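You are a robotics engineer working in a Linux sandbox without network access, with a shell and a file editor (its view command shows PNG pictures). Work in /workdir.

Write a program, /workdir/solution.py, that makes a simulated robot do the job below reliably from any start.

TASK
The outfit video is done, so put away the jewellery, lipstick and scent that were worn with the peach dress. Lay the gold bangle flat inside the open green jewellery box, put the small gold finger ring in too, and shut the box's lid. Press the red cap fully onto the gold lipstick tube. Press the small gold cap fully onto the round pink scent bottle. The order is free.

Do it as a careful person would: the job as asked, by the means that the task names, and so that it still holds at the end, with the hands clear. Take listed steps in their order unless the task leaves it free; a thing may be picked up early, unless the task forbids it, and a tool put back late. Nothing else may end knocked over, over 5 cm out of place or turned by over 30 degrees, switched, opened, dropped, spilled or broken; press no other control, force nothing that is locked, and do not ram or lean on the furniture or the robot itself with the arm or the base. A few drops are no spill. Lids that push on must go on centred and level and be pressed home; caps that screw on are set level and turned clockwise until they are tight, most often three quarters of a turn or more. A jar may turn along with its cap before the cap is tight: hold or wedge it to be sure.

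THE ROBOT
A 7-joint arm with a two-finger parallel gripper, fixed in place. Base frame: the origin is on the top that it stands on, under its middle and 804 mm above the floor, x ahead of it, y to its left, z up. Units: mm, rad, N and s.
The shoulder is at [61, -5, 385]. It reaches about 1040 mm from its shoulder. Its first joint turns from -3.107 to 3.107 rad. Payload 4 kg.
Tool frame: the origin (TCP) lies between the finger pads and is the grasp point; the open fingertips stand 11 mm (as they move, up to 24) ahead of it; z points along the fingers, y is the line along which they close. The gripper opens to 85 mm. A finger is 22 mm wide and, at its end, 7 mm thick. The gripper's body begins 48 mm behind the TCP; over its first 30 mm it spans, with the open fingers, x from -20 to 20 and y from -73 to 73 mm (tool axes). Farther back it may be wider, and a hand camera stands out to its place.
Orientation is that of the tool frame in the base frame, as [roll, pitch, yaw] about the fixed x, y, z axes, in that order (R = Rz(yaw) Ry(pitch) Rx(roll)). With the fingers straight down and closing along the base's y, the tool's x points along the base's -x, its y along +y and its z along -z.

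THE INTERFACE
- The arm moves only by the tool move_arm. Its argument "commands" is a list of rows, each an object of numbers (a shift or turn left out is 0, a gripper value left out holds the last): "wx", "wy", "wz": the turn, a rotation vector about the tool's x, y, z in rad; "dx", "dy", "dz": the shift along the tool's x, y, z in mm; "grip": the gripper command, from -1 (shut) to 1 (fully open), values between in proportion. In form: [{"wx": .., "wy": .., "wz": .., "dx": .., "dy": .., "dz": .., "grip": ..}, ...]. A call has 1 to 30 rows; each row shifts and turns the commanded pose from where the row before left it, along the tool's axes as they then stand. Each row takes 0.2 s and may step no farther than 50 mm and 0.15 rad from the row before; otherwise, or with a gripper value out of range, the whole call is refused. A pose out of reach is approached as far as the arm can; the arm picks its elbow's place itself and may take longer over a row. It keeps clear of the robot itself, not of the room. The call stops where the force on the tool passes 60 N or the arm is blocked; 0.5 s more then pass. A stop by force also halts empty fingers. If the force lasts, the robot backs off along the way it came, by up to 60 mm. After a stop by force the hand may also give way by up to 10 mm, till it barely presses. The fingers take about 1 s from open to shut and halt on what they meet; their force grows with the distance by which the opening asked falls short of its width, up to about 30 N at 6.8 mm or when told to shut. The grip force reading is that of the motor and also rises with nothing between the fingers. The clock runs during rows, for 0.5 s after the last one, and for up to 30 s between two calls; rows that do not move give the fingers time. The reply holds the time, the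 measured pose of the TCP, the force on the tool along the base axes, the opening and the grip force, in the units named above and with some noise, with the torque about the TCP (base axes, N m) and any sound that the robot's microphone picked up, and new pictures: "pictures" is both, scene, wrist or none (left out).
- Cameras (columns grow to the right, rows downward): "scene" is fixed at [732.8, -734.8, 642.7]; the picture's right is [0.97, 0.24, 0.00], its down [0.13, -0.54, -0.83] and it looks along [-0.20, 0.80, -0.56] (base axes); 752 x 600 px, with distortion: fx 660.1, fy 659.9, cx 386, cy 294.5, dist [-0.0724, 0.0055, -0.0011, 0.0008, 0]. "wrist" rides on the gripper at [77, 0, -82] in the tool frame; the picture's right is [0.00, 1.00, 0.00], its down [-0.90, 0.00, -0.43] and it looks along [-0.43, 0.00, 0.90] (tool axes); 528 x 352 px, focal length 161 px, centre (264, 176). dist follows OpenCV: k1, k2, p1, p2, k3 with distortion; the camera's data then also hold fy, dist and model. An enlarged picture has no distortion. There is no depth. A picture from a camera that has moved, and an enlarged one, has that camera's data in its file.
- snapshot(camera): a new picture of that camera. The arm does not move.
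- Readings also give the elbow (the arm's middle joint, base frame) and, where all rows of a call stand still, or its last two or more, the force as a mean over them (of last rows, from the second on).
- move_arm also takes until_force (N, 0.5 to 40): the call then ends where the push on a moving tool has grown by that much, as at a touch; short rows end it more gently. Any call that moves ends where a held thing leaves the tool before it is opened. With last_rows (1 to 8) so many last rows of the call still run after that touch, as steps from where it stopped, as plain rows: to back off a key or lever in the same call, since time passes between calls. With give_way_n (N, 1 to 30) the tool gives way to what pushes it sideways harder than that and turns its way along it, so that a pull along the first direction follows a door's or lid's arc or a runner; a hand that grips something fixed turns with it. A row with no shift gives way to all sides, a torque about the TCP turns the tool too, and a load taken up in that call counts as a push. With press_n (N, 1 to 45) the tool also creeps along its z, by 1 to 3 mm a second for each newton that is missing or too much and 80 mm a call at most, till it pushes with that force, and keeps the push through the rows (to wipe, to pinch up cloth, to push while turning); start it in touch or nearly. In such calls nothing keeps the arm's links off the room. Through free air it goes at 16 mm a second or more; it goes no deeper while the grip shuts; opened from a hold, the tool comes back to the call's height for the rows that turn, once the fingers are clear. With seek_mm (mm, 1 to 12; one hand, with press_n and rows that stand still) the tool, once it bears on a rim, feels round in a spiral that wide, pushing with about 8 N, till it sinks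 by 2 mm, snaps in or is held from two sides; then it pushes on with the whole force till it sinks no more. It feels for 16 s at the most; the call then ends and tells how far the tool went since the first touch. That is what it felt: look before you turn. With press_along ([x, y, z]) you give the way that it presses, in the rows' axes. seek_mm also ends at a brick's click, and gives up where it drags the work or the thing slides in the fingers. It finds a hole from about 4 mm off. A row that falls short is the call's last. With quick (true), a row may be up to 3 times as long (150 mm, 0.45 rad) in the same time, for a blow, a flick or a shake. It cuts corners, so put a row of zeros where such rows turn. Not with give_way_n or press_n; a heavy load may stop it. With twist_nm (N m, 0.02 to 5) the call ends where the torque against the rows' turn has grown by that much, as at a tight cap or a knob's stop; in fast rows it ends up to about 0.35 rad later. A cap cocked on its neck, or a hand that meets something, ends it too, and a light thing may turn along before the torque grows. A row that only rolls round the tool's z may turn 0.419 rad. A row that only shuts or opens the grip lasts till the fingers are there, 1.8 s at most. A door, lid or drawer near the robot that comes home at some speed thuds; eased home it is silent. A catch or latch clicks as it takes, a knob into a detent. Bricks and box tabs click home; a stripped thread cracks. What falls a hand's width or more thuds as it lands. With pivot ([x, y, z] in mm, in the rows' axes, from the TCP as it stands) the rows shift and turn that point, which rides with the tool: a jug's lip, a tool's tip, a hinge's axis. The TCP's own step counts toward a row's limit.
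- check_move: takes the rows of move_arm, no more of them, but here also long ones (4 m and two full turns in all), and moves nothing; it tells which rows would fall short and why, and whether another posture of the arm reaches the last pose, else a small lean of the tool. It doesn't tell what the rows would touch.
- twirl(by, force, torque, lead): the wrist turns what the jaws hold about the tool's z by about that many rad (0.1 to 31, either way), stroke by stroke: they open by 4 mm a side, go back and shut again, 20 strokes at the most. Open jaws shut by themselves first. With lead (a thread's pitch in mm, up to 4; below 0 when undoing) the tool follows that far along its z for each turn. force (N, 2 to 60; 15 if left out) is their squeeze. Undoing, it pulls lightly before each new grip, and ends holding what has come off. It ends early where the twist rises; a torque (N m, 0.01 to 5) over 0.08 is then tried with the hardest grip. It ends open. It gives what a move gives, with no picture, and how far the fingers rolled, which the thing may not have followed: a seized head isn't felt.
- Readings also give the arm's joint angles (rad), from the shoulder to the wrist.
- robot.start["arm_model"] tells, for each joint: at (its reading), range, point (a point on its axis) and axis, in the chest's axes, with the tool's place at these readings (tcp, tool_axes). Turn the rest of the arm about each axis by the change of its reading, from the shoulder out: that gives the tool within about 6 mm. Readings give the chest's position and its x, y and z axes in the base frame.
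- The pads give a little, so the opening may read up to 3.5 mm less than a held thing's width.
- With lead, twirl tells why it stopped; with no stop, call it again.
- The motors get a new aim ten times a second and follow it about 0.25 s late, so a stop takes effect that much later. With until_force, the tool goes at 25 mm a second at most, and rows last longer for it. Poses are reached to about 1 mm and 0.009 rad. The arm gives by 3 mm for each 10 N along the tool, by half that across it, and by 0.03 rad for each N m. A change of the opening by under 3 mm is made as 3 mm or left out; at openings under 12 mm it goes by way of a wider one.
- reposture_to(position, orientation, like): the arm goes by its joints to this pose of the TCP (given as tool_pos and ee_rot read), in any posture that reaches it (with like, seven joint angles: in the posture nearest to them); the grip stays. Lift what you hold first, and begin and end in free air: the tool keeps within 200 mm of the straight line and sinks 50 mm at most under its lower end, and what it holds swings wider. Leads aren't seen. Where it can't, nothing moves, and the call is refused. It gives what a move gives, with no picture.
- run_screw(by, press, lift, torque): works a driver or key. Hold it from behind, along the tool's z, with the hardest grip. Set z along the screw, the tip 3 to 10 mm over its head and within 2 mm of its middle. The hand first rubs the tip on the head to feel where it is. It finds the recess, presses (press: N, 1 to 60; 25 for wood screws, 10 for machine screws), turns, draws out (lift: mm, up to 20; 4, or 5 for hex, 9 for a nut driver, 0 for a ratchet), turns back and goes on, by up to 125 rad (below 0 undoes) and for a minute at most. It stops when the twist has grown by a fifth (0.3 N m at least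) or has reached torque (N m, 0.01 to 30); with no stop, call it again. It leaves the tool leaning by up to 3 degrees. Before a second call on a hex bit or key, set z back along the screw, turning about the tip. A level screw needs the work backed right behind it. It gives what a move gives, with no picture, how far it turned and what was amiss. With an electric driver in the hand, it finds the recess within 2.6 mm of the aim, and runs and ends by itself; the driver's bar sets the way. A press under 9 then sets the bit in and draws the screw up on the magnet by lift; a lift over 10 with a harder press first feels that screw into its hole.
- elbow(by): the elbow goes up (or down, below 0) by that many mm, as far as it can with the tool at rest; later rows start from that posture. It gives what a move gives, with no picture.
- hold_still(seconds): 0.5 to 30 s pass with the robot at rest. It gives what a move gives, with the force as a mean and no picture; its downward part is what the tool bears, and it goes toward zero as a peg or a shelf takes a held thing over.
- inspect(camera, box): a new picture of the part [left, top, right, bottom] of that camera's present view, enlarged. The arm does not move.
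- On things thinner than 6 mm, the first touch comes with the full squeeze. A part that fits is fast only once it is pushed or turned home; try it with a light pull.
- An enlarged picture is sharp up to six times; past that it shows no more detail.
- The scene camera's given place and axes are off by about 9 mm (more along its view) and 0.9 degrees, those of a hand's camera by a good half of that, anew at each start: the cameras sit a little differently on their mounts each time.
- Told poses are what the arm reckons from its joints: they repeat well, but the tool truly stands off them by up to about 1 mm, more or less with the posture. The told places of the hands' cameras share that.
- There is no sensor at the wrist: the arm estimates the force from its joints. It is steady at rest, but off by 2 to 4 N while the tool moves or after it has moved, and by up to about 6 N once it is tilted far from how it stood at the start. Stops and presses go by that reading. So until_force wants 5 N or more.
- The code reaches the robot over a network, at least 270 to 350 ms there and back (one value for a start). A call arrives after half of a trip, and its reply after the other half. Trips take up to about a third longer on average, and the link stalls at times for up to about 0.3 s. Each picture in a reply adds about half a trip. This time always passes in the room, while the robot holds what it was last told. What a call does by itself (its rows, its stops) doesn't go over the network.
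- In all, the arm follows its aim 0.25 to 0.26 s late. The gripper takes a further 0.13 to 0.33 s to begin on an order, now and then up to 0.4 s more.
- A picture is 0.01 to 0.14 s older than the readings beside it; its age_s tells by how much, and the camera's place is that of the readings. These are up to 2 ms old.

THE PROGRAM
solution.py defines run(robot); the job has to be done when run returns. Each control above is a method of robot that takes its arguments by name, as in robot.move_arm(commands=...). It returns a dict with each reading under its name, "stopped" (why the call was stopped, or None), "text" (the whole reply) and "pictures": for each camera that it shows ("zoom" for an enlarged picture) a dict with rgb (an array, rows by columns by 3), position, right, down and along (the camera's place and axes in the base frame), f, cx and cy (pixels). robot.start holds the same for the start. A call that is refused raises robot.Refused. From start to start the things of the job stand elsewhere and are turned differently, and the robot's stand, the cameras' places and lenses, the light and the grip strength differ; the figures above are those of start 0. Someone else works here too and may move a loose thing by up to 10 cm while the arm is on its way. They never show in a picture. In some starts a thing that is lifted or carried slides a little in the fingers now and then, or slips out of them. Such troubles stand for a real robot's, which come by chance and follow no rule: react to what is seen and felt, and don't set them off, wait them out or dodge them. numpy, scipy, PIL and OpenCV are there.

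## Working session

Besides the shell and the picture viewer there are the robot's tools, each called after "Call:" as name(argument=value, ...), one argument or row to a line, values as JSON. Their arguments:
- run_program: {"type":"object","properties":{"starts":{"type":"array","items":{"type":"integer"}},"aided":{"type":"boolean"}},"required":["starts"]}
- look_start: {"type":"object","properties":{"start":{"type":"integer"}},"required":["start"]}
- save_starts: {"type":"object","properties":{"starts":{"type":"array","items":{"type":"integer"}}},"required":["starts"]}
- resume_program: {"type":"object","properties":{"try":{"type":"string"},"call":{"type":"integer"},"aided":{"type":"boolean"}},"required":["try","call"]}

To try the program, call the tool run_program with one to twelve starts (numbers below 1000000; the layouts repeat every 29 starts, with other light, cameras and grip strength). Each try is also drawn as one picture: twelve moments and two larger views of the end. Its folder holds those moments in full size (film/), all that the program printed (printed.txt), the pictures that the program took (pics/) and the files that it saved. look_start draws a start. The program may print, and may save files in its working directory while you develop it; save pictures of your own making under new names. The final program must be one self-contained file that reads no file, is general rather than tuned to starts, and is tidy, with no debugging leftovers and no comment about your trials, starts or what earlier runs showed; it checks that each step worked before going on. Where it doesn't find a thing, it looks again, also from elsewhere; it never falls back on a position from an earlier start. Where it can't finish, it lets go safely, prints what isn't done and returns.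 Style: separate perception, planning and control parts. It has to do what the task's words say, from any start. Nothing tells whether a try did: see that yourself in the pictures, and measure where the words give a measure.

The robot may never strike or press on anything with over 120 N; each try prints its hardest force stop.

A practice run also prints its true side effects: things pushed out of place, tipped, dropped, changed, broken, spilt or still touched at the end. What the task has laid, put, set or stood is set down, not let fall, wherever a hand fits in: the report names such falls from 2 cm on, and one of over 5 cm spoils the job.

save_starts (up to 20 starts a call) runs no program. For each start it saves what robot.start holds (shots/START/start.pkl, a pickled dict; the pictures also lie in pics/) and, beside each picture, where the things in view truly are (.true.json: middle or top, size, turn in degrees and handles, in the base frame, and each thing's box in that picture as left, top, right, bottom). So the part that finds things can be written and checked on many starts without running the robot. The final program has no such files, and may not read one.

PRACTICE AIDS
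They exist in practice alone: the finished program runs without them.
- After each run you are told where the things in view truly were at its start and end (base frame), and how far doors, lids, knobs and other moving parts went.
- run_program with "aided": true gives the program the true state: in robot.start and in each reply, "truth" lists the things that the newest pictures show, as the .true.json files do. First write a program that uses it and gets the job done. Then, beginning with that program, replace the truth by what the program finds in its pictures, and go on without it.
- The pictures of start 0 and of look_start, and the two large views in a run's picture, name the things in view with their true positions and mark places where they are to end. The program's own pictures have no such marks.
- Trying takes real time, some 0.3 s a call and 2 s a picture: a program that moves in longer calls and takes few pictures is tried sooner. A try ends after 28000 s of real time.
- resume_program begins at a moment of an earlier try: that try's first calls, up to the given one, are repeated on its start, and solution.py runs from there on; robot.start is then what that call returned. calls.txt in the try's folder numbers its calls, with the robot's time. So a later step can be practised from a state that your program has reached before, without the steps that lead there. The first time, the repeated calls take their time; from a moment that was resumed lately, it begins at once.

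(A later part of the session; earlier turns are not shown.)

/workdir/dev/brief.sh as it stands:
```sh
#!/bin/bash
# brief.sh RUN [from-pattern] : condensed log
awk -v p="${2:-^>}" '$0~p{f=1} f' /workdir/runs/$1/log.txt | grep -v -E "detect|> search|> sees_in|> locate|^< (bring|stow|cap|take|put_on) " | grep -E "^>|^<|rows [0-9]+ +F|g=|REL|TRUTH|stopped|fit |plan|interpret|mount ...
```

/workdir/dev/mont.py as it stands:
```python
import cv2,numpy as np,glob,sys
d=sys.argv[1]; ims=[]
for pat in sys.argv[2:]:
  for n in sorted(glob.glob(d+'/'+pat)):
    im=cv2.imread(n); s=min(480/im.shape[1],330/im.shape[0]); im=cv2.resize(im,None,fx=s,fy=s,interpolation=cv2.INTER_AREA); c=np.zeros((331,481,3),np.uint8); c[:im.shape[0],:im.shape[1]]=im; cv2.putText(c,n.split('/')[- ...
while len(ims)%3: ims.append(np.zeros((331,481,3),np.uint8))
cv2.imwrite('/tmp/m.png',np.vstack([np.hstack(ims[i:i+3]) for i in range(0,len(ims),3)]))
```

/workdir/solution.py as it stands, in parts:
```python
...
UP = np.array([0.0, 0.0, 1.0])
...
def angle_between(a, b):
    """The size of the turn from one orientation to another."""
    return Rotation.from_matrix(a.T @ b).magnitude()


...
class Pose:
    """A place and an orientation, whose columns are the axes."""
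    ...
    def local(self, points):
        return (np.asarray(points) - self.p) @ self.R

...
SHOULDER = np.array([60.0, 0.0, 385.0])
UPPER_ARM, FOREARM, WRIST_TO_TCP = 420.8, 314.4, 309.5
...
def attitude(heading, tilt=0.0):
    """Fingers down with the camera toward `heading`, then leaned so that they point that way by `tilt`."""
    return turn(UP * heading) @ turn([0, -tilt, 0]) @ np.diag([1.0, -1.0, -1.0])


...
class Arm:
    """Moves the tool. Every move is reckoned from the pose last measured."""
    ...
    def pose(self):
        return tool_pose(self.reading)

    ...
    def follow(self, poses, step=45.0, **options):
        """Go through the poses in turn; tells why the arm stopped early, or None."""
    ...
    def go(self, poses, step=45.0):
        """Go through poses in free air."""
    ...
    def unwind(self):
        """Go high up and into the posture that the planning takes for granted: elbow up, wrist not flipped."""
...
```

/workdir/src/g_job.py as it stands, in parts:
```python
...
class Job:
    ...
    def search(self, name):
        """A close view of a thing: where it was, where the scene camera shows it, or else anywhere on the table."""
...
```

```bash
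cd /workdir; python3 - <<'EOF'
import re,glob
import numpy as np
for name in ('bangle','ring'):
    print(name)
    n=0
    for d in sorted(glob.glob('runs/0[12][0-9]_start*')+glob.glob('runs/030_start*')):
        try: L=open(d+'/log.txt').read().split('\n')
        except: continue
        first=None; ctx=None
        for i,l in enumerate(L):
            if l.startswith('> '): ctx=l.split()[1]
            m=re.search(r'#(\d+) REL %s \[(.*?)\] believed \[(.*?)\] tilt (\S+) ?(SLID)?'%name,l)
            if m:
                rel=np.array(m.group(2).split(),float)
                if not m.group(5): first=rel; n+=1
                elif first is not None and np.linalg.norm(rel-first)<20 and ctx not in('set_down','withdraw','put_back'):
                    fits=[x for x in L[i:i+12] if 'INHAND' in x]
                    print('  ',d[5:],'#'+m.group(1),ctx,(rel-first).round(1),'tilt',m.group(4),'|',re.sub(r'\s+',' ',fits[0])[:110] if fits else '')
    print(n,'takes')
EOF
```

```text
bangle
   016_start14 #83 measure [ 0.6 -0.1  2.8] tilt 4 |  #85 fit bangle 1 sup 0.62 [ 5.61 31.64 28.46] moved [0.86 0.13 3.25] rot [ 1.28 1.92 -0.13] INHAND
   016_start5 #85 measure [-1.1  1.   1.6] tilt 4 | 
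   017_start5 #76 check_unmoved [-1.4  1.4 -0.4] tilt 0 |  #79 fit bangle 1 sup 0.74 [ -1.19 -31.73 24.73] moved [-0.07 -0.14 0.09] rot [0.15 0.06 0.07] INHAND
   019_start8 #165 check_unmoved [-1.1  0.7  2. ] tilt 3 |  #167 fit bangle 1 sup 0.70 [-1.05 32.45 27.79] moved [-0.73 -0.03 2.48] rot [ 1.32 -0.03 -0.02] INHAND
   020_start18 #117 sees_in_place [ 0.2 -1.9  0.3] tilt 1 |  #120 fit bangle 1 sup 0.91 [ 5.72 33.67 26.98] moved [0.6 0.36 0.8 ] rot [ 0.41 1.33 -0.04] INHAND
   020_start18 #121 sees_in_place [-0.2 -0.5  1.4] tilt 2 | 
   021_start26 #75 sees_in_place [-1.1 -0.2  2.1] tilt 5 |  #77 fit bangle 1 sup 0.79 [ -0.5 -32.27 28.5 ] moved [-1.14 -0.52 5.37] rot [-0.97 0.62 -0.15] INHAND
   023_start31 #78 sees_in_place [-1.8 -1.3  0.6] tilt 0 |  #80 fit bangle 1 sup 0.88 [-1.01 31.27 24.48] moved [0.01 0.1 0.05] rot [-0.12 -0.09 0.17] INHAND
   023_start32 #80 sees_in_place [0.4 0.8 3.4] tilt 6 | 
   023_start44 #80 sees_in_place [-1.4 -0.3  1.5] tilt 4 |  #82 fit bangle 1 sup 0.83 [-0.72 31.28 30.18] moved [-1. 1.09 5.1 ] rot [0.96 1.48 0.26] INHAND
   023_start55 #78 sees_in_place [ 0.3 -0.6  1.8] tilt 4 |  #80 fit bangle 1 sup 0.82 [ -0.21 -31.74 28.25] moved [-0.8 -0.22 3.74] rot [-0.62 1.03 -0.23] INHAND
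   024_start105 #82 sees_in_place [-0.2 -0.2  1.9] tilt 3 |  #85 fit bangle 1 sup 0.86 [ 5.54 32.06 27.36] moved [ 0.12 -0.3 1.91] rot [ 1.39 1.2 -0.28] INHAND
   024_start106 #83 sees_in_place [-0.2 -0.9  1.8] tilt 5 |  #85 fit bangle 1 sup 0.79 [-0.35 30.92 29.18] moved [-0.58 -0.07 3.97] rot [ 1.39 1.77 -0.05] INHAND
   024_start111 #81 sees_in_place [-0.2 -0.5  2.3] tilt 3 |  #83 fit bangle 1 sup 0.76 [ 0.03 -30.94 25.72] moved [-0.24 0.17 1.65] rot [-1.26 0.49 0.15] INHAND
   025_start103 #83 sees_in_place [0.2 0.2 1.9] tilt 4 |  #85 fit bangle 1 sup 0.82 [ -1.15 -31.67 27.74] moved [-0.28 -0.05 3.26] rot [-0.97 0.9 0.07] INHAND
   028_start124 #82 sees_in_place [0.7 1.1 2.7] tilt 4 |  #84 fit bangle 1 sup 0.78 [ -1.24 -30.88 28.28] moved [-0.61 -0.07 3.52] rot [-1.44 0.55 0.38] INHAND
   028_start124 #85 sees_in_place [0.3 0.7 1. ] tilt 3 | 
   028_start127 #79 sees_in_place [-0.4  0.9  3.2] tilt 5 |  #81 fit bangle 1 sup 0.68 [ -1.29 -32.3 28.93] moved [-0.78 -0.28 4.38] rot [-1.34 1.95 0.26] INHAND
   028_start132 #87 sees_in_place [-0.9 -0.   2.4] tilt 7 | 
   029_start138 #82 sees_in_place [-0.2 -0.5  2.6] tilt 5 |  #85 fit bangle 1 sup 0.75 [-1.14 31.49 29.82] moved [-1.33 0.38 4.95] rot [1.26 1.15 0.01] INHAND
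   029_start139 #112 sees_in_place [-1.4 -1.5  1.9] tilt 4 |  #114 fit bangle 1 sup 0.80 [ -0.76 -30.98 27.56] moved [-0.75 -0.32 3.39] rot [-1.48 1.19 -0.27] INHAND
   029_start144 #85 sees_in_place [ 1.2 -0.6  3.1] tilt 8 |  #87 fit bangle 1 sup 0.55 [-0.58 33.11 27.44] moved [-1.07 0.62 3.17] rot [ 0.65 -3.51 0.03] INHAND
   029_start144 #88 sees_in_place [ 1.7 -0.6  0.5] tilt 4 | 
   030_start144 #83 sees_in_place [1.9 0.3 0. ] tilt 0 |  #85 fit bangle 1 sup 0.84 [ 0.07 32.89 25.31] moved [-0.35 0.45 0.92] rot [-0.11 -0.72 -0.23] INHAND
   030_start156 #86 sees_in_place [0.2 0.2 2.9] tilt 8 | 
   030_start157 #80 sees_in_place [ 0.5 -0.   4.2] tilt 8 |  #82 fit bangle 1 sup 0.56 [ 0.35 31.47 26.29] moved [0.1 0.59 1.63] rot [ 0.42 -2.24 -0.09] INHAND
   030_start159 #87 sees_in_place [-0.   0.9  2.9] tilt 5 |  #90 fit bangle 1 sup 0.77 [ 6.36 31.89 29.56] moved [0.45 0.24 3.7 ] rot [ 1.57 2.07 -0.18] INHAND
   030_start173 #84 sees_in_place [-1.9 -0.4  0.2] tilt 0 |  #86 fit bangle 1 sup 0.87 [-0.19 32.92 24.75] moved [-0.31 0.44 1.04] rot [-0.26 0.34 0.2 ] INHAND
102 takes
ring
   016_start14 #121 measure [-2.  -0.6 -0.2] tilt 10 |  #123 fit ring 1 sup 0.61 [-3.51 -0.57 25. ] moved [-2.48 0.04 2.2 ] rot [ 0.48 -1.04 -0.17] INHAND
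   016_start5 #200 measure [-1.6 -1.6 -0.2] tilt 1 | 
   016_start5 #204 recover [-1.8  0.3  0. ] tilt 0 | 
   016_start5 #205 recover [-0.5 -0.9 -0.7] tilt 0 | 
   016_start5 #209 measure [-2.8 -0.2 -0.3] tilt 4 | 
   017_start5 #145 check_unmoved [-1.6  0.8  0.6] tilt 0 | 
   020_start18 #182 sees_in_place [-1.7  1.5  0. ] tilt 0 |  #184 fit ring 1 sup 1.00 [-1.24 0.94 24.53] moved [-0.08 0.05 0.25] rot [-0.03 -0.56 -0.01] INHAND
   023_start31 #166 sees_in_place [-0.5 -2.2 -0.1] tilt 2 |  #168 fit ring 1 sup 0.93 [-4.48 0.19 23.01] moved [-0.04 -0.03 0.07] rot [0.12 0.06 0.13] INHAND
   023_start37 #119 sees_in_place [ 1.7  0.6 -1.1] tilt 0 |  #121 fit ring 1 sup 1.00 [-1.13 -0.27 23.83] moved [-0.1 0.02 0.2 ] rot [-0.08 -0.17 0.46] INHAND
   023_start44 #126 sees_in_place [-1.2 -0.3 -1.5] tilt 18 |  #128 fit ring 1 sup 0.62 [ 0.61 -1.97 21.42] moved [-0.03 -1.07 -2.78] rot [-0.37 -2.39 0.37] INHAND
   023_start52 #111 sees_in_place [ 1.7  0.4 -0.3] tilt 0 |  #113 fit ring 1 sup 0.98 [-1.65 0.45 23.68] moved [-0.17 -0.07 0.35] rot [ 0.16 -0.48 -0.12] INHAND
   025_start114 #124 sees_in_place [1.3 0.3 4. ] tilt 0 | 
   025_start116 #131 sees_in_place [-1.8  1.4  0.2] tilt 0 |  #133 fit ring 1 sup 1.00 [-2.49 0.46 23.75] moved [-0.12 -0.12 0.29] rot [ 0.01 -0.04 -0.43] INHAND
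   025_start119 #126 sees_in_place [-0.4  0.1 -1.9] tilt 5 |  #128 fit ring 1 sup 0.85 [ 2.1 -0.38 23.13] moved [-0.21 0.07 -0.41] rot [-0.57 -0.53 -0.04] INHAND
   030_start159 #169 sees_in_place [-0.9 -2.  -0.6] tilt 177 |  #172 fit ring 1 sup 1.00 [-6.53 -0.25 23.79] moved [ 0.37 0.12 -0.48] rot [-0.53 0.47 0.03] INHAND
   030_start161 #123 sees_in_place [ 2.3  2.  -0.3] tilt 0 |  #125 fit ring 1 sup 0.97 [ 0.3 -0.36 23.48] moved [-0.12 -0.08 0.22] rot [-0.02 -0.45 0.14] INHAND
   030_start162 #127 sees_in_place [ 1.3  1.5 -0.5] tilt 0 |  #129 fit ring 1 sup 0.97 [-0.41 0.48 23.47] moved [-0.53 -0.13 0.66] rot [-0.05 -0.12 -0.52] INHAND
138 takes
```

```bash
cd /workdir; python3 dev/mont.py runs/030_start157 'o077*' 'o08[12]*'
```

```text
(no output)
```

View /tmp/m.png

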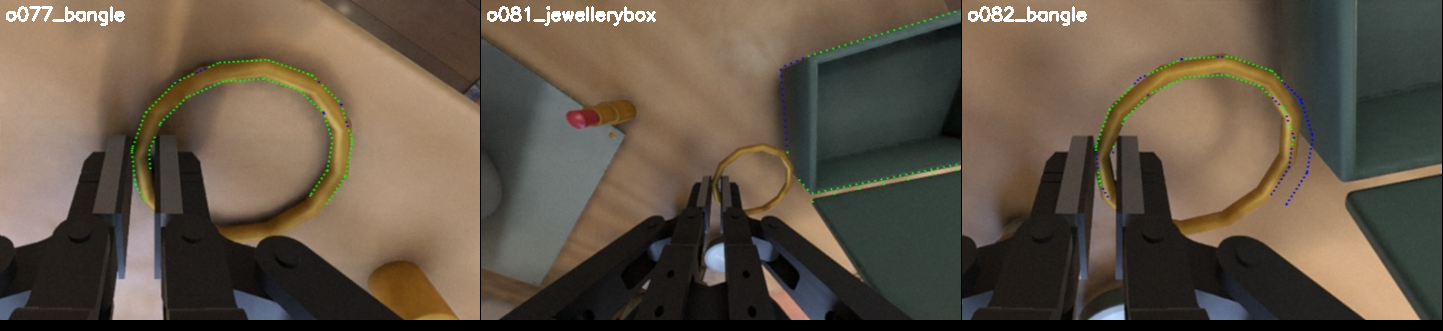

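```bash
cd /workdir; dev/brief.sh 030_start144 "> stow ring" | head -70; echo; dev/brief.sh 030_start160 "> stow ring" | head -60
```

```text
> stow ring #97
 #101 fit ring 1 sup 0.99 [665.87 -57.03 -4.9 ] moved [-0.16 -0.03 -0.9 ] ERR [ 0.87 -0.03 -1. ] tilt 0
> draw_out #101
> bring ring jewellery box #101
 #105 fit jewellery box 1 sup 0.70 [383.5 65.98 -3.14] moved [ 1.63 -2.5 0.86] rot [0. 0. 6.05] lid 99.8 ERR [ 0.5 -0.02 0.86] tilt 0
 plan plan_transfer [666.05 -57.05 20.01] twist 0.36 tilt 0 span 611 
 plan plan_transfer [379.06 80.13 26.01] twist -2.76 tilt 0 span 333 
> measure jewellery box #105
 #110 fit jewellery box 2 sup 0.77 [382.67 66.24 -3.95] moved [-1.38 -0.33 0.05] rot [0. 0. 0.27] lid 100.2 ERR [-0.33 0.24 0.05] tilt 0
 plan plan_transfer [666.05 -57.05 20.01] twist 0.36 tilt 0 span 611 
 plan plan_transfer [379.06 80.11 26.06] twist -2.75 tilt 0 span 333 
> take #110
 #111 t 247.7 rows 1 g=-0.11 [353.0, 85.1, 240.8] [-3.138, 0.176, -2.417] f [-0.2, -0.7, 0.3] w 37.7 
> measure ring #111
 #117 fit ring 2 sup 1.00 [666.02 -56.96 -3.78] moved [ 0.03 -0.13 0.22] ERR [1.02 0.04 0.12] tilt 0
 #120 fit ring 1 sup 0.99 [665.6 -56.94 -3.68] moved [-0.42 0.02 0.11] ERR [0.6 0.06 0.22] tilt 0
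 #121 t 266.3 rows 5 F [666.2, -58.4, 19.3] [-3.138, -0.002, 0.258] f [0.6, 0.3, 1.7] w 37.7 stopped in row 5: the force on the tool changed by as much as was asked
 #122 t 268.0 rows 1 g=-1.00 [666.6, -57.6, 20.6] [-3.14, -0.003, 0.258] f [1.3, -1.1, 2.8] w 23.5 
 #124 fit ring 1 sup 1.00 [-0.13 0.88 24.35] moved [0. 0.39 0. ] INHAND
 #124 fit ring 1 sup 0.99 [ 0.11 0.86 23.83] moved [ 0.24 -0.02 -0.52] rot [-0.02 0.25 -0.38] INHAND
 #125 REL ring [-1.37 0.36 22.11] believed [-0.13 0.88 22.45] tilt 0 
 #127 REL ring [ 67.33 207.78 920.34] believed [-0.13 0.88 22.45] tilt 92 SLID
 #127 t 298.2 rows 30 [446.7, 197.9, 217.6] [3.135, -0.005, 2.291] f [0.8, 0.0, -0.4] w 0.0 stopped in row 30: the held thing left the tool
> withdraw #127
 #128 TRUTH ring [560.0, 393.0, -701.0] (#127) -> [548.0, 156.0, -802.0] tilt 180
 #128 t 299.6 rows 3 [446.3, 198.1, 340.5] [3.133, -0.007, 2.29] f [-0.3, 0.4, -1.5] w 0.0 thud 
> stow ring #129
 #133 interpret None
 #134 interpret None
 #170 interpret None
 #171 interpret None
 #172 interpret None
 #186 interpret None
 #193 interpret None
 #194 interpret None
 #195 interpret None
 #208 interpret None
 #209 interpret None
 #210 interpret (array([811.94, -36.11, 7.21]), 'axis', array([ 0.24, -0.54, 0.8 ]), 'ERR [ 263.94 -192.11 809.21] tilt 180')
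 #218 interpret None
> draw_out #218
 #219 t 443.1 rows 1 g=-0.48 [797.9, -59.4, 124.9] [3.14, 0.527, -2.14] f [-0.3, 0.2, 0.5] w 22.1 
 #223 fit ring 1 sup 0.00 [811.48 -35.08 5.69] moved [0. 0. 0.] ERR [ 263.94 -192.11 809.21] tilt 180
< draw_out SETBACK the ring is not where it was
> withdraw #223
> stow ring #224
 #231 interpret None
 #232 interpret None
 #233 interpret None
 #266 interpret None
 #267 interpret None
 #268 interpret None
 #275 interpret None
 #290 interpret None
 #291 interpret None
 #292 interpret None
 #305 interpret None
 #306 interpret None
 #307 interpret (array([812.82, -36.59, 7.19]), 'axis', array([ 0.24, -0.55, 0.8 ]), 'ERR [ 264.82 -192.59 809.19] tilt 180')
 #315 interpret None
> draw_out #315
 #316 t 595.5 rows 1 g=-0.48 [799.7, -60.1, 127.0] [-3.138, 0.522, -2.14] f [-0.7, 0.9, 0.1] w 22.1 
 #321 fit ring 1 sup 0.00 [812.37 -35.54 5.67] moved [0. 0. 0.] ERR [ 264.82 -192.59 809.19] tilt 180
< draw_out SETBACK the ring is not where it was
> withdraw #321
> stow ring #322
 #329 interpret None
 #330 interpret None
 #331 interpret None
 #364 interpret None

> stow ring #93
 #97 fit ring 1 sup 1.00 [614.79 -69.66 -1.8 ] moved [-0.93 0.07 -2.26] ERR [-1.21 -0.66 -1.9 ] tilt 0
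> draw_out #97
 #98 t 227.3 rows 1 g=-0.48 [644.0, -73.9, 246.8] [3.142, 0.175, -0.122] f [-0.3, 0.7, 0.8] w 22.1 
 #101 fit ring 1 sup 0.91 [615.16 -68.95 -0.27] moved [-0.5 0.83 -0.72] ERR [-0.84 0.05 -0.37] tilt 0
 #102 t 235.9 rows 8 F [602.6, -78.6, 26.4] [3.14, 0.525, -1.312] f [-2.3, 0.3, 2.5] w 21.6 stopped in row 8: the force on the tool changed by as much as was asked
 #103 TRUTH ring [616.0, -69.0, 2.0] (#102) -> [627.0, -110.0, 2.0] tilt 0
 #108 fit ring 1 sup 1.00 [ 625.36 -112.26 -2.24] moved [-1.08 0.19 -2.69] ERR [-1.64 -0.26 -2.34] tilt 0
> bring ring jewellery box #108
 #112 fit jewellery box 1 sup 0.96 [660.81 48.83 0.48] moved [2.16 0.36 0.03] rot [ 0. 0. -3.19] lid 100.0 ERR [-0.19 -0.17 0.48] tilt 0
 plan plan_transfer [ 626.39 -112.48 24.47] twist -1.37 tilt 0 span 580 
 plan plan_transfer [675.05 46.58 30.47] twist 1.18 tilt 0 span 618 
> measure jewellery box #112
 #117 fit jewellery box 2 sup 0.88 [660.64 48.9 0.75] moved [-0.82 1.4 0.29] rot [0. 0. 0.09] lid 100.1 ERR [-0.36 -0.1 0.75] tilt 0
 plan plan_transfer [ 626.39 -112.48 24.47] twist -1.37 tilt 0 span 580 
 plan plan_transfer [675.05 46.58 30.76] twist 1.18 tilt 0 span 618 
> take #117
 #118 t 265.5 rows 1 g=-0.11 [686.1, 11.9, 246.9] [-3.138, 0.003, 1.255] f [-0.7, 0.7, 0.9] w 38.0 
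> measure ring #118
 #124 fit ring 2 sup 0.97 [ 626.29 -112.53 0.29] moved [-0.04 0.14 -0.16] ERR [-0.71 -0.53 0.19] tilt 0
 #127 fit ring 1 sup 0.96 [ 626.06 -112.42 -0.05] moved [-0.23 0.11 -0.51] ERR [-0.94 -0.42 -0.15] tilt 0
 #128 t 283.6 rows 5 F [626.6, -112.8, 23.0] [-3.138, -0.003, -1.569] f [-0.5, -0.1, 2.3] w 38.0 stopped in row 5: the force on the tool changed by as much as was as
 #129 t 285.2 rows 1 g=-1.00 [626.7, -113.1, 24.4] [-3.138, -0.003, -1.569] f [-1.5, 0.1, 3.7] w 22.3 
 #131 fit ring 1 sup 0.99 [-0.63 -0.24 23.73] moved [0. 0.35 0. ] INHAND
 #131 fit ring 1 sup 1.00 [-1.36 -0.28 24.51] moved [-0.73 -0.03 0.78] rot [ 0.08 0.23 -0.13] INHAND
 #132 REL ring [-1. -0.33 22.01] believed [-0.62 -0.24 21.83] tilt 0 
 #134 REL ring [ 39.34 144.36 167.17] believed [-0.62 -0.24 21.83] tilt 43 SLID
 #134 t 314.4 rows 30 [488.1, -6.4, 175.1] [3.135, -0.003, 0.084] f [-2.7, -1.0, 1.5] w 0.0 thud stopped in row 23: the held thing left the tool
> withdraw #134
> stow ring #134
 #135 TRUTH ring [540.0, -148.0, 9.0] (#134) -> [526.0, -245.0, -559.0] tilt 70
 #136 TRUTH ring [526.0, -245.0, -559.0] (#135) -> [1258.0, 204.0, -798.0] tilt 180
 #136 t 318.1 rows 11 [511.1, -22.0, 248.0] [3.14, 0.175, -0.541] f [-1.5, 1.4, 0.1] w 0.0 thud, thud 
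 #166 interpret None
 #179 interpret (array([ 997.91, -159.63, 14.81]), 'axis', array([0.02, 0.96, 0.28]), 'ERR [-260.09 -363.63 812.81] tilt 180')
 #185 interpret None
> draw_out #185
> bring ring jewellery box #185
 #189 fit jewellery box 1 sup 0.95 [660.88 48.78 0.22] moved [ 1.59 0.58 -0.23] rot [ 0. 0. -3.17] lid 100.0 ERR [-0.12 -0.22 0.22] tilt 0
> withdraw #189
> stow ring #189
 #221 interpret None
 #234 interpret (array([1000.15, -160.38, 14.79]), 'axis', array([0.08, 0.94, 0.33]), 'ERR [-257.85 -364.38 812.79] tilt 180')
 #240 interpret None
> draw_out #240
> bring ring jewellery box #240
 #244 fit jewellery box 1 sup 0.96 [660.76 48.28 1.43] moved [2.62 0.4 0.98] rot [ 0. 0. -3.11] lid 99.8 ERR [-0.24 -0.72 1.43] tilt 0
> withdraw #244
> stow ring #244
 #288 interpret (array([ 998.98, -160.18, 15.05]), 'axis', array([0.03, 0.96, 0.29]), 'ERR [-259.02 -364.18 813.05] tilt 180')
 #294 interpret None
> draw_out #294
> bring ring jewellery box #294
 #298 fit jewellery box 1 sup 0.82 [660.97 48.48 1.42] moved [ 2.45 -0.52 0.97] rot [ 0. 0. -3.16] lid 99.7 ERR [-0.03 -0.52 1.42] tilt 0
> withdraw #298
> cap red cap #298
> seated red cap #298
> put_on red cap #298
 #302 fit red cap 1 sup 0.99 [979.79 -20.95 -0.3 ] moved [ 0.04 0.01 -0.75] ERR [-0.21 -0.95 -0.7 ] tilt 0
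> bring red cap lipstick #302
```

```bash
cd /workdir; cat dev/drops.py; python3 dev/drops.py 'runs/02[0-9]_start*' 'runs/030_start*' | cut -c1-220
```

```text
import re,sys,glob
import numpy as np
for d in sorted(sum([glob.glob(p) for p in sys.argv[1:]],[])):
    try: L=open(d+'/log.txt').read().split('\n')
    except: continue
    name=None; prev=None
    for i,l in enumerate(L):
        m=re.search(r'REL (.*?) \[',l)
        if m: name=m.group(1)
        m=re.search(r'#(\d+) t (\S+) rows (\d+) \S* +F? ?\[([^\]]*)\]',l)
        if m:
            p=np.array(eval('['+m.group(4)+']'))
            if 'left the tool' in l:
                rest=None
                for k in L[i:]:
                    r=re.search(r'interpret \(array\(\[([^\]]*)\]',k)
                    if r: rest=np.array(eval('['+r.group(1)+']')); break
                    if k.startswith('> take'): break
                row=re.search(r'in row (\d+)',l).group(1)
                print(d[5:],name,'row %s/%s'%(row,m.group(3)),'at',p,'moving',(p-prev).round(),'rest',None if rest is None else (rest.round(),'scatter %.0f'%np.hypot(*(rest-p)[:2])))
            prev=p
020_start15 ring row 4/4 at [555.8 107.4  77. ] moving [  4.  11. -97.] rest (array([551.,  96.,   1.]), 'scatter 13')
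020_start18 bangle row 1/1 at [ 729.  -330.2   42.2] moving [-3.  2. 14.] rest (array([ 758., -318.,    2.]), 'scatter 32')
020_start18 ring row 10/30 at [429.9 -99.9 110.2] moving [48. 24. 68.] rest (array([431., -93.,   2.]), 'scatter 7')
020_start19 ring row 7/9 at [376.4 238.  150.7] moving [ 80.  43. -63.] rest (array([328., 231.,  -3.]), 'scatter 48')
020_start19 ring row 1/1 at [317.5 219.8  38.6] moving [-2. -1.  3.] rest (array([331., 231.,  -3.]), 'scatter 17')
021_start12 ring row 4/27 at [645.7 216.3 172.7] moving [ -1.   1. 131.] rest (array([655., 208.,   1.]), 'scatter 13')
021_start12 ring row 1/1 at [655.1 208.3  41.9] moving [-0.  1. 18.] rest (array([684., 224.,   2.]), 'scatter 33')
021_start12 ring row 11/12 at [378.9 383.2  35.4] moving [ -0.   3. -42.] rest (array([377., 382.,   8.]), 'scatter 2')
023_start29 ring row 1/1 at [632.6 -16.1  36.5] moving [-0.  0. 16.] rest (array([634., -16.,  -3.]), 'scatter 1')
023_start31 ring row 20/22 at [405.4 304.1 105.6] moving [-109.   65.   68.] rest (array([440., 265.,  -3.]), 'scatter 53')
023_start31 ring row 11/23 at [387.1 264.7 107.1] moving [-52.   1.  71.] rest (array([395., 262.,  -3.]), 'scatter 8')
023_start44 red cap row 4/16 at [942.7 -20.4 122.2] moving [-28.  -2.  30.] rest (array([815., -36.,  10.]), 'scatter 129')
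024_start103 ring row 7/8 at [427.7  20.3  71.8] moving [-51. -65.  -1.] rest (array([446.,  42.,   9.]), 'scatter 28')
024_start105 ring row 29/29 at [552.1  27.8  78.5] moving [165. 147.  37.] rest (array([590.,  33.,   1.]), 'scatter 39')
024_start106 ring row 28/30 at [309.2 200.1 217.1] moving [-199.  377.  180.] rest (array([310., 186.,  -3.]), 'scatter 15')
025_start103 ring row 4/12 at [389.  -17.   56.5] moving [  1.   0. -17.] rest (array([393., -16.,   2.]), 'scatter 4')
025_start110 ring row 19/19 at [517.5 -56.5  90.2] moving [-195.  -33.   54.] rest (array([ 555., -161.,   -4.]), 'scatter 112')
025_start110 ring row 9/11 at [524.3 -71.4 105. ] moving [-30.  89.  68.] rest (array([ 521., -114.,   -4.]), 'scatter 42')
025_start112 ring row 5/22 at [567.1  34.9 105.4] moving [-28.  36.  68.] rest (array([588.,  -1.,  -3.]), 'scatter 42')
025_start114 ring row 1/10 at [674.9   3.6  38.3] moving [-0.  0.  1.] rest (array([670.,  -4.,  -3.]), 'scatter 9')
028_start124 ring row 18/27 at [602.7 133.7 140.8] moving [211.  57. 100.] rest (array([631., 106.,   0.]), 'scatter 40')
028_start124 ring row 4/13 at [653.  104.8 109.7] moving [23. -2. 68.] rest (array([680., 108.,   1.]), 'scatter 28')
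028_start124 red cap row 7/7 at [918.2  58.6 114.5] moving [-53.  79.  22.] rest (array([817.,  65.,   9.]), 'scatter 102')
028_start124 red cap row 5/30 at [525.3  57.9 125.2] moving [40.  2. 32.] rest (array([493., 186.,   9.]), 'scatter 132')
028_start127 ring row 11/16 at [578.8   6.7 106.6] moving [-132.  178.   70.] rest (array([640., -58.,  -2.]), 'scatter 89')
028_start129 ring row 8/12 at [587.7  19.4  37.7] moving [ -1.   1. -36.] rest (array([588.,  17.,   0.]), 'scatter 2')
029_start140 ring row 17/25 at [583.5 -65.6 106.9] moving [-81. -21.  71.] rest (array([627., -60.,  -3.]), 'scatter 43')
029_start142 ring row 9/9 at [459.   -1.5  74.3] moving [-114.   72.   -0.] rest (array([458.,   4.,  -0.]), 'scatter 5')
029_start144 ring row 2/15 at [434.5 198.7 135.9] moving [-11.  -1.  -1.] rest (array([333., 444.,   9.]), 'scatter 266')
030_start144 ring row 30/30 at [446.7 197.9 217.6] moving [-219.  254.  180.] rest (array([812., -36.,   7.]), 'scatter 434')
030_start147 ring row 4/20 at [504.4 256.7 105.7] moving [-10.  17.  68.] rest (array([544., 240.,  -3.]), 'scatter 43')
030_start156 ring row 1/1 at [ 711.7 -171.7   38.5] moving [-2. -1. 18.] rest (array([ 723., -166.,   -3.]), 'scatter 13')
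030_start156 ring row 1/4 at [ 711.5 -171.5   50. ] moving [-0.  0. 12.] rest (array([ 723., -166.,   -3.]), 'scatter 13')
030_start156 ring row 1/1 at [ 723.2 -165.1   38.6] moving [ 0.  0. 19.] rest (array([ 728., -163.,   -3.]), 'scatter 5')
030_start156 ring row 10/15 at [564.7 -31.9 107.6] moving [-163.  132.   70.] rest (array([567., -77.,  -4.]), 'scatter 45')
030_start156 ring row 4/14 at [559.7 -57.  107.1] moving [-8. 21. 69.] rest None
030_start156 ring row 3/10 at [477.   83.6  73. ] moving [-23.  20.   0.] rest (array([488.,  74.,  -3.]), 'scatter 14')
030_start157 gold cap row 20/20 at [ 75.6 325.3  73.4] moving [-255.  -49.  -71.] rest (array([-61., 300.,  10.]), 'scatter 139')
030_start159 ring row 7/22 at [ 562.4 -241.7  171.9] moving [-58.  76. 133.] rest (array([ 616., -262.,   -3.]), 'scatter 57')
030_start160 ring row 23/30 at [488.1  -6.4 175.1] moving [-137.  106.  134.] rest (array([ 998., -160.,   15.]), 'scatter 532')
030_start160 red cap row 11/16 at [870.2  43.7 124.1] moving [-101.   65.   33.] rest (array([787., -22.,  10.]), 'scatter 106')
030_start173 ring row 7/30 at [630.5 -55.3 215.6] moving [-33.   1. 178.] rest (array([584., -30.,  -3.]), 'scatter 53')
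030_start173 ring row 2/30 at [583.4 -30.7  95.6] moving [ 0. -1. 57.] rest (array([563., -10.,  -3.]), 'scatter 30')
```

```bash
cd /workdir; dev/brief.sh 030_start157 "> cap gold cap" | head -50; echo; dev/brief.sh 030_start160 "> cap red cap" | head -50; python3 dev/mont.py runs/030_start160 'o3[3-5]*iredcap*'
```

```text
> cap gold cap #371
> seated gold cap #371
> put_on gold cap #371
 #375 fit gold cap 1 sup 0.99 [761.43 379.74 -1.18] moved [ 0.15 0.01 -0.73] ERR [ 1.43 -0.26 -1.93] tilt 0
> bring gold cap scent bottle #375
 #379 fit scent bottle 1 sup 0.98 [920.46 420.42 2.54] moved [-1.05 -0.56 3. ] ERR [ 0.46 -0.58 0.74] tilt 0
 plan plan_transfer [752.23 382.03 28.32] twist -1.03 tilt 50 span 660 
 plan plan_transfer [913.26 416.19 84.32] twist 0.09 tilt 50 span 720 
> measure scent bottle #379
 #384 fit scent bottle 2 sup 0.80 [921.18 420.38 1.55] moved [-0.78 -0.81 2. ] ERR [ 1.18 -0.62 -0.25] tilt 0
 plan plan_transfer [752.23 382.03 28.32] twist -1.03 tilt 50 span 660 
 plan plan_transfer [913.11 415.72 86.32] twist 0.09 tilt 50 span 720 
> take #384
 #385 t 773.9 rows 1 g=-0.13 [838.9, 345.4, 130.5] [-3.14, -0.703, 0.452] f [-0.5, 1.4, -0.7] w 37.2 
> measure gold cap #385
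 #390 fit gold cap 2 sup 0.99 [761.16 379.24 0.31] moved [-0.28 -0.16 0.76] ERR [ 1.16 -0.76 -0.44] tilt 0
 #393 fit gold cap 1 sup 0.83 [761.36 379.15 0.55] moved [ 0.19 -0.09 0.24] ERR [ 1.36 -0.85 -0.2 ] tilt 0
 #394 t 787.9 rows 7 F [752.9, 381.5, 28.4] [-3.142, -0.871, -0.263] f [-0.5, 2.6, 0.0] w 37.2 
 #395 t 789.5 rows 1 g=-1.00 [752.8, 381.7, 28.7] [-3.14, -0.871, -0.263] f [-0.5, 2.6, 0.1] w 21.3 
 #397 fit gold cap 1 sup 0.62 [-16.84 -0.77 24.7 ] moved [ 0. -0.25 0. ] INHAND
 #397 fit gold cap 1 sup 0.82 [-16.96 -0.51 26.69] moved [-0.4 0.25 1.67] rot [-0.06 2.4 -0.08] INHAND
 #398 REL gold cap [-8.63 0.28 17.53] believed [-9.03 -0.8 18.06] tilt 0 
> withdraw #399
> put_back #399
 #400 fit gold cap 1 sup 1.00 [-16.24 -0.52 27.21] moved [ 0.34 -0.01 0.14] rot [0.02 3.02 0.03] INHAND
 #402 REL gold cap [ 45.2 46.62 137.31] believed [-8.78 -0.81 18.18] tilt 179 SLID
 #402 t 807.2 rows 20 [75.6, 325.3, 73.4] [-3.138, -0.815, -2.62] f [-1.2, 1.5, 0.8] w 0.0 stopped in row 20: the held thing left the tool
< put_back SETBACK the arm stopped in row 20: the held thing left the tool
< withdraw SETBACK the arm stopped in row 20: the held thing left the tool
> withdraw #402
> cap gold cap #404
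> seated gold cap #404
> put_on gold cap #404
> stand_up gold cap #404
< search SETBACK the arm fell short
< locate SETBACK the arm fell short
< stand_up SETBACK the arm fell short
> withdraw #407
> cap gold cap #409
> seated gold cap #409
> put_on gold cap #409
> stand_up gold cap #409
 #413 interpret (array([-61.11, 299.56, 9.85]), 'axis', array([ 0., -0., -1.]), 'ERR [-0.11 -0.44 -1.15] tilt 180')
 #419 interpret (array([-60.57, 299.89, 10.94]), 'axis', array([ 0., -0., -1.]), 'ERR [ 0.43 -0.11 -0.06] tilt 180')
< stand_up SETBACK the hand cannot take the gold cap as it lies
> withdraw #419
> stow ring #419
 #424 fit ring 1 sup 1.00 [648.31 215.2 -1.87] moved [-0.21 -0.33 -1.41] ERR [ 0.31 -0.8 -1.97] tilt 0
> draw_out #424
> bring ring jewellery box #424

> cap red cap #298
> seated red cap #298
> put_on red cap #298
 #302 fit red cap 1 sup 0.99 [979.79 -20.95 -0.3 ] moved [ 0.04 0.01 -0.75] ERR [-0.21 -0.95 -0.7 ] tilt 0
> bring red cap lipstick #302
 #306 fit lipstick 1 sup 0.94 [828. 28.88 -1.31] moved [ 0.57 -0.09 -1.77] ERR [-0. -1.12 -2.51] tilt 0
 plan plan_transfer [970.41 -20.95 38.14] twist 0.03 tilt 45 span 704 
 plan plan_transfer [822.85 20.95 66.64] twist 1.30 tilt 45 span 682 
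> measure lipstick #306
 #311 fit lipstick 2 sup 0.92 [827.73 29.23 -0.16] moved [-0.02 -0.17 -0.61] ERR [-0.27 -0.77 -1.36] tilt 0
 plan plan_transfer [970.41 -20.95 38.14] twist 0.03 tilt 45 span 704 
 plan plan_transfer [823.16 21.32 66.03] twist 1.30 tilt 45 span 682 
> take #311
 #312 t 589.7 rows 1 g=-0.18 [778.1, -44.0, 155.8] [3.138, -0.351, 0.567] f [-1.0, 0.8, 1.2] w 34.7 
> measure red cap #312
 #317 fit red cap 2 sup 0.99 [979.9 -20.9 0.16] moved [ 0.12 0.05 -0.29] ERR [-0.1 -0.9 -0.24] tilt 0
 #320 fit red cap 1 sup 0.97 [979.53 -20.8 0.36] moved [-0.36 0.1 0.21] ERR [-0.47 -0.8 -0.04] tilt 0
 #321 t 604.1 rows 12 F [969.6, -20.3, 36.3] [-3.14, -0.782, 0.0] f [-1.3, 0.5, 2.5] w 34.7 
 #323 t 606.8 rows 1 g=-1.00 [970.9, -21.5, 38.6] [3.14, -0.791, 0.002] f [-1.5, 0.6, 2.1] w 18.9 
 #325 fit red cap 1 sup 1.00 [-20.48 -0.5 33.56] moved [0. 0.93 0. ] INHAND
 #325 fit red cap 1 sup 1.00 [-20.2 -0.5 33.16] moved [ 0.26 -0. -0.41] rot [0. 0.07 0.01] INHAND
 #326 REL red cap [-6.44 -0.87 19.54] believed [-6.52 -0.4 19.79] tilt 1 
 #328 REL red cap [-153.67 -6.36 4.57] believed [-6.52 -0.4 19.79] tilt 96 SLID
 #328 t 613.8 rows 16 [870.2, 43.7, 124.1] [3.133, -0.787, 0.721] f [-2.4, 0.8, 2.3] w 0.0 stopped in row 11: the held thing left the tool
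> withdraw #328
 #329 TRUTH red lipstick cap [787.0, -21.0, 12.0] (#328) -> [787.0, -21.0, 10.0] tilt 90
> cap red cap #330
> seated red cap #330
> put_on red cap #330
> stand_up red cap #330
 #334 interpret (array([786.77, -21.73, 10.18]), 'axis', array([0.9 , 0.43, 0. ]), 'ERR [-0.23 -0.73 0.18] tilt 90')
 #340 interpret (array([786.69, -21.48, 10.16]), 'axis', array([0.91, 0.42, 0. ]), 'ERR [-0.31 -0.48 0.16] tilt 90')
< stand_up SETBACK the hand cannot take the red cap as it lies
> withdraw #340
> cap red cap #340
> seated red cap #340
> put_on red cap #340
> stand_up red cap #340
 #345 interpret (array([786.6 , -21.58, 10.13]), 'axis', array([-0.9 , -0.43, -0. ]), 'ERR [-0.4 -0.58 0.13] tilt 90')
 #353 interpret (array([786.93, -21.22, 10.08]), 'axis', array([0.91, 0.42, 0. ]), 'ERR [-0.07 -0.22 0.08] tilt 90')
< stand_up SETBACK the hand cannot take the red cap as it lies
> withdraw #353
> cap red cap #355
> seated red cap #355
> put_on red cap #355
> stand_up red cap #355
 #359 interpret (array([786.67, -21.49, 10.18]), 'axis', array([-0.91, -0.42, -0. ]), 'ERR [-0.33 -0.49 0.18] tilt 90')
 #367 interpret (array([786.67, -21.44, 10.03]), 'axis', array([0.91, 0.42, 0. ]), 'ERR [-0.33 -0.44 0.03] tilt 90')
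< stand_up SETBACK the hand cannot take the red cap as it lies
> withdraw #367
```

```bash
cd /workdir; python3 dev/mont.py runs/030_start157 'o39[37]*' 'o400*'; cat src/[a-f]_*.py > solution.py; cat >> solution.py <<'EOF'

def run(robot):
    arm = Arm(robot)
    out = open('log.txt', 'w')
    arm.unwind()
    for tilt in (0.0, 0.5, 0.87):
        for z in (40, 100):
            R = attitude(0.0, tilt)
            wz = z - WRIST_TO_TCP * R[2, 2] - SHOULDER[2]
            start = Pose(np.array([60 + np.sqrt(650**2 - wz**2), 0, 0]) + WRIST_TO_TCP * R[:, 2] * [1, 1, 0] + UP * 250, R)
            arm.go([start])
            line = []
            for span in (715, 720, 724, 727, 730, 733, 736, 740):
                goal = Pose(np.array([60 + np.sqrt(span**2 - wz**2), 0, 0]) + WRIST_TO_TCP * R[:, 2] * [1, 1, 0] + UP * z, R)
                d = arm.pose.local(goal.p)
                r = robot.check_move(commands=[dict(dx=float(d[0]), dy=float(d[1]), dz=float(d[2]))])
                out.write('%.2f %d %d %s\n' % (tilt, z, span, r['text'][:200].replace('\n', ' ')))
    R = attitude(0.0, 0.87); wz = 250 - WRIST_TO_TCP * R[2, 2] - SHOULDER[2]
    for span in (700, 715, 720, 724, 727, 730, 733, 736, 740):
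        goal = Pose(np.array([60 + np.sqrt(span**2 - wz**2), 0, 0]) + WRIST_TO_TCP * R[:, 2] * [1, 1, 0] + UP * 250, R)
        arm.follow([goal]); arm.follow([goal])
        out.write('real %d %s %s %s %s\n' % (span, (arm.pose.p - goal.p).round(1), np.round(angle_between(arm.pose.R, goal.R), 3), arm.reading['joint angles'], arm.reading['ft_force']))
    out.close()
EOF
```

```text
(no output)
```

View /tmp/m.png

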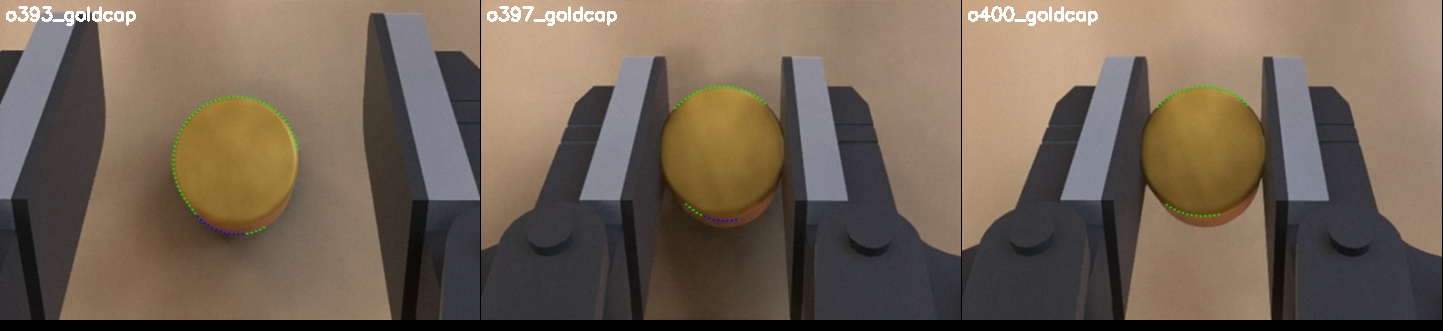

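Call:
run_program(
  starts=[0],
  aided=true,
)

```text
start 0: the program crashed; ended at 3 s after 1 calls; force stops 0; side effects: none; picture: runs/031_start0/film.png
truly, at the start (base frame, mm): bangle middle [687.0, -231.0, -1.0], turned -5.0 degrees; jewellery box top [503.0, 96.0, 2.0], turned 60.0 degrees; ring middle [634.0, -17.0, -2.0], turned 100.0 degrees; jewellery box middle [503.0, 96.0, 21.0], turned 60.0 degrees; jewellery box lid middle [539.0, 156.0, 105.0], turned to 100.0 degrees (shut 0.0, open 100.0); red lipstick middle [321.0, 288.0, 28.0], turned -140.0 degrees; rose scent bottle middle [798.0, -158.0, 31.0], turned 97.0 degrees; red lipstick cap middle [311.0, 212.0, 16.0], turned 135.0 degrees
truly, at the end (base frame, mm): bangle middle [687.0, -231.0, -1.0], turned -5.0 degrees; jewellery box top [503.0, 96.0, 2.0], turned 60.0 degrees; ring middle [634.0, -17.0, -2.0], turned 100.0 degrees; jewellery box middle [503.0, 96.0, 21.0], turned 60.0 degrees; jewellery box lid middle [539.0, 156.0, 105.0], turned to 100.0 degrees (shut 0.0, open 100.0); red lipstick middle [321.0, 288.0, 28.0], turned -140.0 degrees; rose scent bottle middle [798.0, -158.0, 31.0], turned 97.0 degrees; red lipstick cap middle [311.0, 212.0, 16.0], turned 135.0 degrees; polish dauber middle [354.0, -99.0, 33.0], turned 135.0 degrees
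truly, parts that move: jewellery box lid turns from 0 (shut) to 100 (open) degrees: 100 at the start, 100 to 100 on the way, 100 at the end
Traceback (most recent call last):
  File "solution.py", line 1503, in run
    arm.go([start])
    ~~~~~~^^^^^^^^^
  File "solution.py", line 1434, in go
    raise Setback("the arm fell short")
<run_path>.Setback: the arm fell short
```

```bash
cd /workdir; cat src/[a-f]_*.py > solution.py; cat >> solution.py <<'EOF'

def run(robot):
    arm = Arm(robot)
    out = open('log.txt', 'w')
    arm.unwind()
    for tilt in (0.0, 0.5, 0.87):
        for z in (40, 100):
            R = attitude(0.0, tilt)
            wz = z - WRIST_TO_TCP * R[2, 2] - SHOULDER[2]
            start = Pose(np.array([620, 0, 0]) + WRIST_TO_TCP * R[:, 2] * [1, 1, 0] + UP * 250, R)
            arm.follow([start])
            for span in (720, 724, 727, 730, 733, 736, 740):
                goal = Pose(np.array([60 + np.sqrt(span**2 - wz**2), 0, 0]) + WRIST_TO_TCP * R[:, 2] * [1, 1, 0] + UP * z, R)
                d = arm.pose.local(goal.p)
                r = robot.check_move(commands=[dict(dx=float(d[0]), dy=float(d[1]), dz=float(d[2]))])
                out.write('%.2f %d %d %s\n' % (tilt, z, span, r['text'][:120].replace('\n', ' ')))
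    R = attitude(0.0, 0.87); wz = 250 - WRIST_TO_TCP * R[2, 2] - SHOULDER[2]
    for span in (700, 715, 720, 724, 727, 730, 733, 736, 740):
        goal = Pose(np.array([60 + np.sqrt(span**2 - wz**2), 0, 0]) + WRIST_TO_TCP * R[:, 2] * [1, 1, 0] + UP * 250, R)
        arm.follow([goal]); arm.follow([goal])
        out.write('real %d %s %s %s %s\n' % (span, (arm.pose.p - goal.p).round(1), np.round(angle_between(arm.pose.R, goal.R), 3), arm.reading['joint angles'], arm.reading['ft_force']))
    out.close()
EOF
```

```text
(no output)
```

Call:
run_program(
  starts=[0],
  aided=true,
)

```text
start 0: the program ran to its end; ended at 38 s after 66 calls; force stops 0; side effects: none; picture: runs/032_start0/film.png
truly, at the start (base frame, mm): bangle middle [687.0, -231.0, -1.0], turned -5.0 degrees; jewellery box top [503.0, 96.0, 2.0], turned 60.0 degrees; ring middle [634.0, -17.0, -2.0], turned 100.0 degrees; jewellery box middle [503.0, 96.0, 21.0], turned 60.0 degrees; jewellery box lid middle [539.0, 156.0, 105.0], turned to 100.0 degrees (shut 0.0, open 100.0); red lipstick middle [321.0, 288.0, 28.0], turned -140.0 degrees; rose scent bottle middle [798.0, -158.0, 31.0], turned 97.0 degrees; red lipstick cap middle [311.0, 212.0, 16.0], turned 135.0 degrees
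truly, at the end (base frame, mm): bangle middle [687.0, -231.0, -1.0], turned -5.0 degrees; jewellery box top [503.0, 96.0, 2.0], turned 60.0 degrees; ring middle [634.0, -17.0, -2.0], turned 100.0 degrees; jewellery box middle [503.0, 96.0, 21.0], turned 60.0 degrees; jewellery box lid middle [539.0, 156.0, 105.0], turned to 100.0 degrees (shut 0.0, open 100.0); red lipstick middle [321.0, 288.0, 28.0], turned -140.0 degrees; rose scent bottle middle [798.0, -158.0, 31.0], turned 97.0 degrees; red lipstick cap middle [311.0, 212.0, 16.0], turned 135.0 degrees; polish dauber middle [354.0, -99.0, 33.0], turned 135.0 degrees; polish lid middle [410.0, -170.0, 11.0], turned 135.0 degrees
truly, parts that move: jewellery box lid turns from 0 (shut) to 100 (open) degrees: 100 at the start, 100 to 100 on the way, 100 at the end
```

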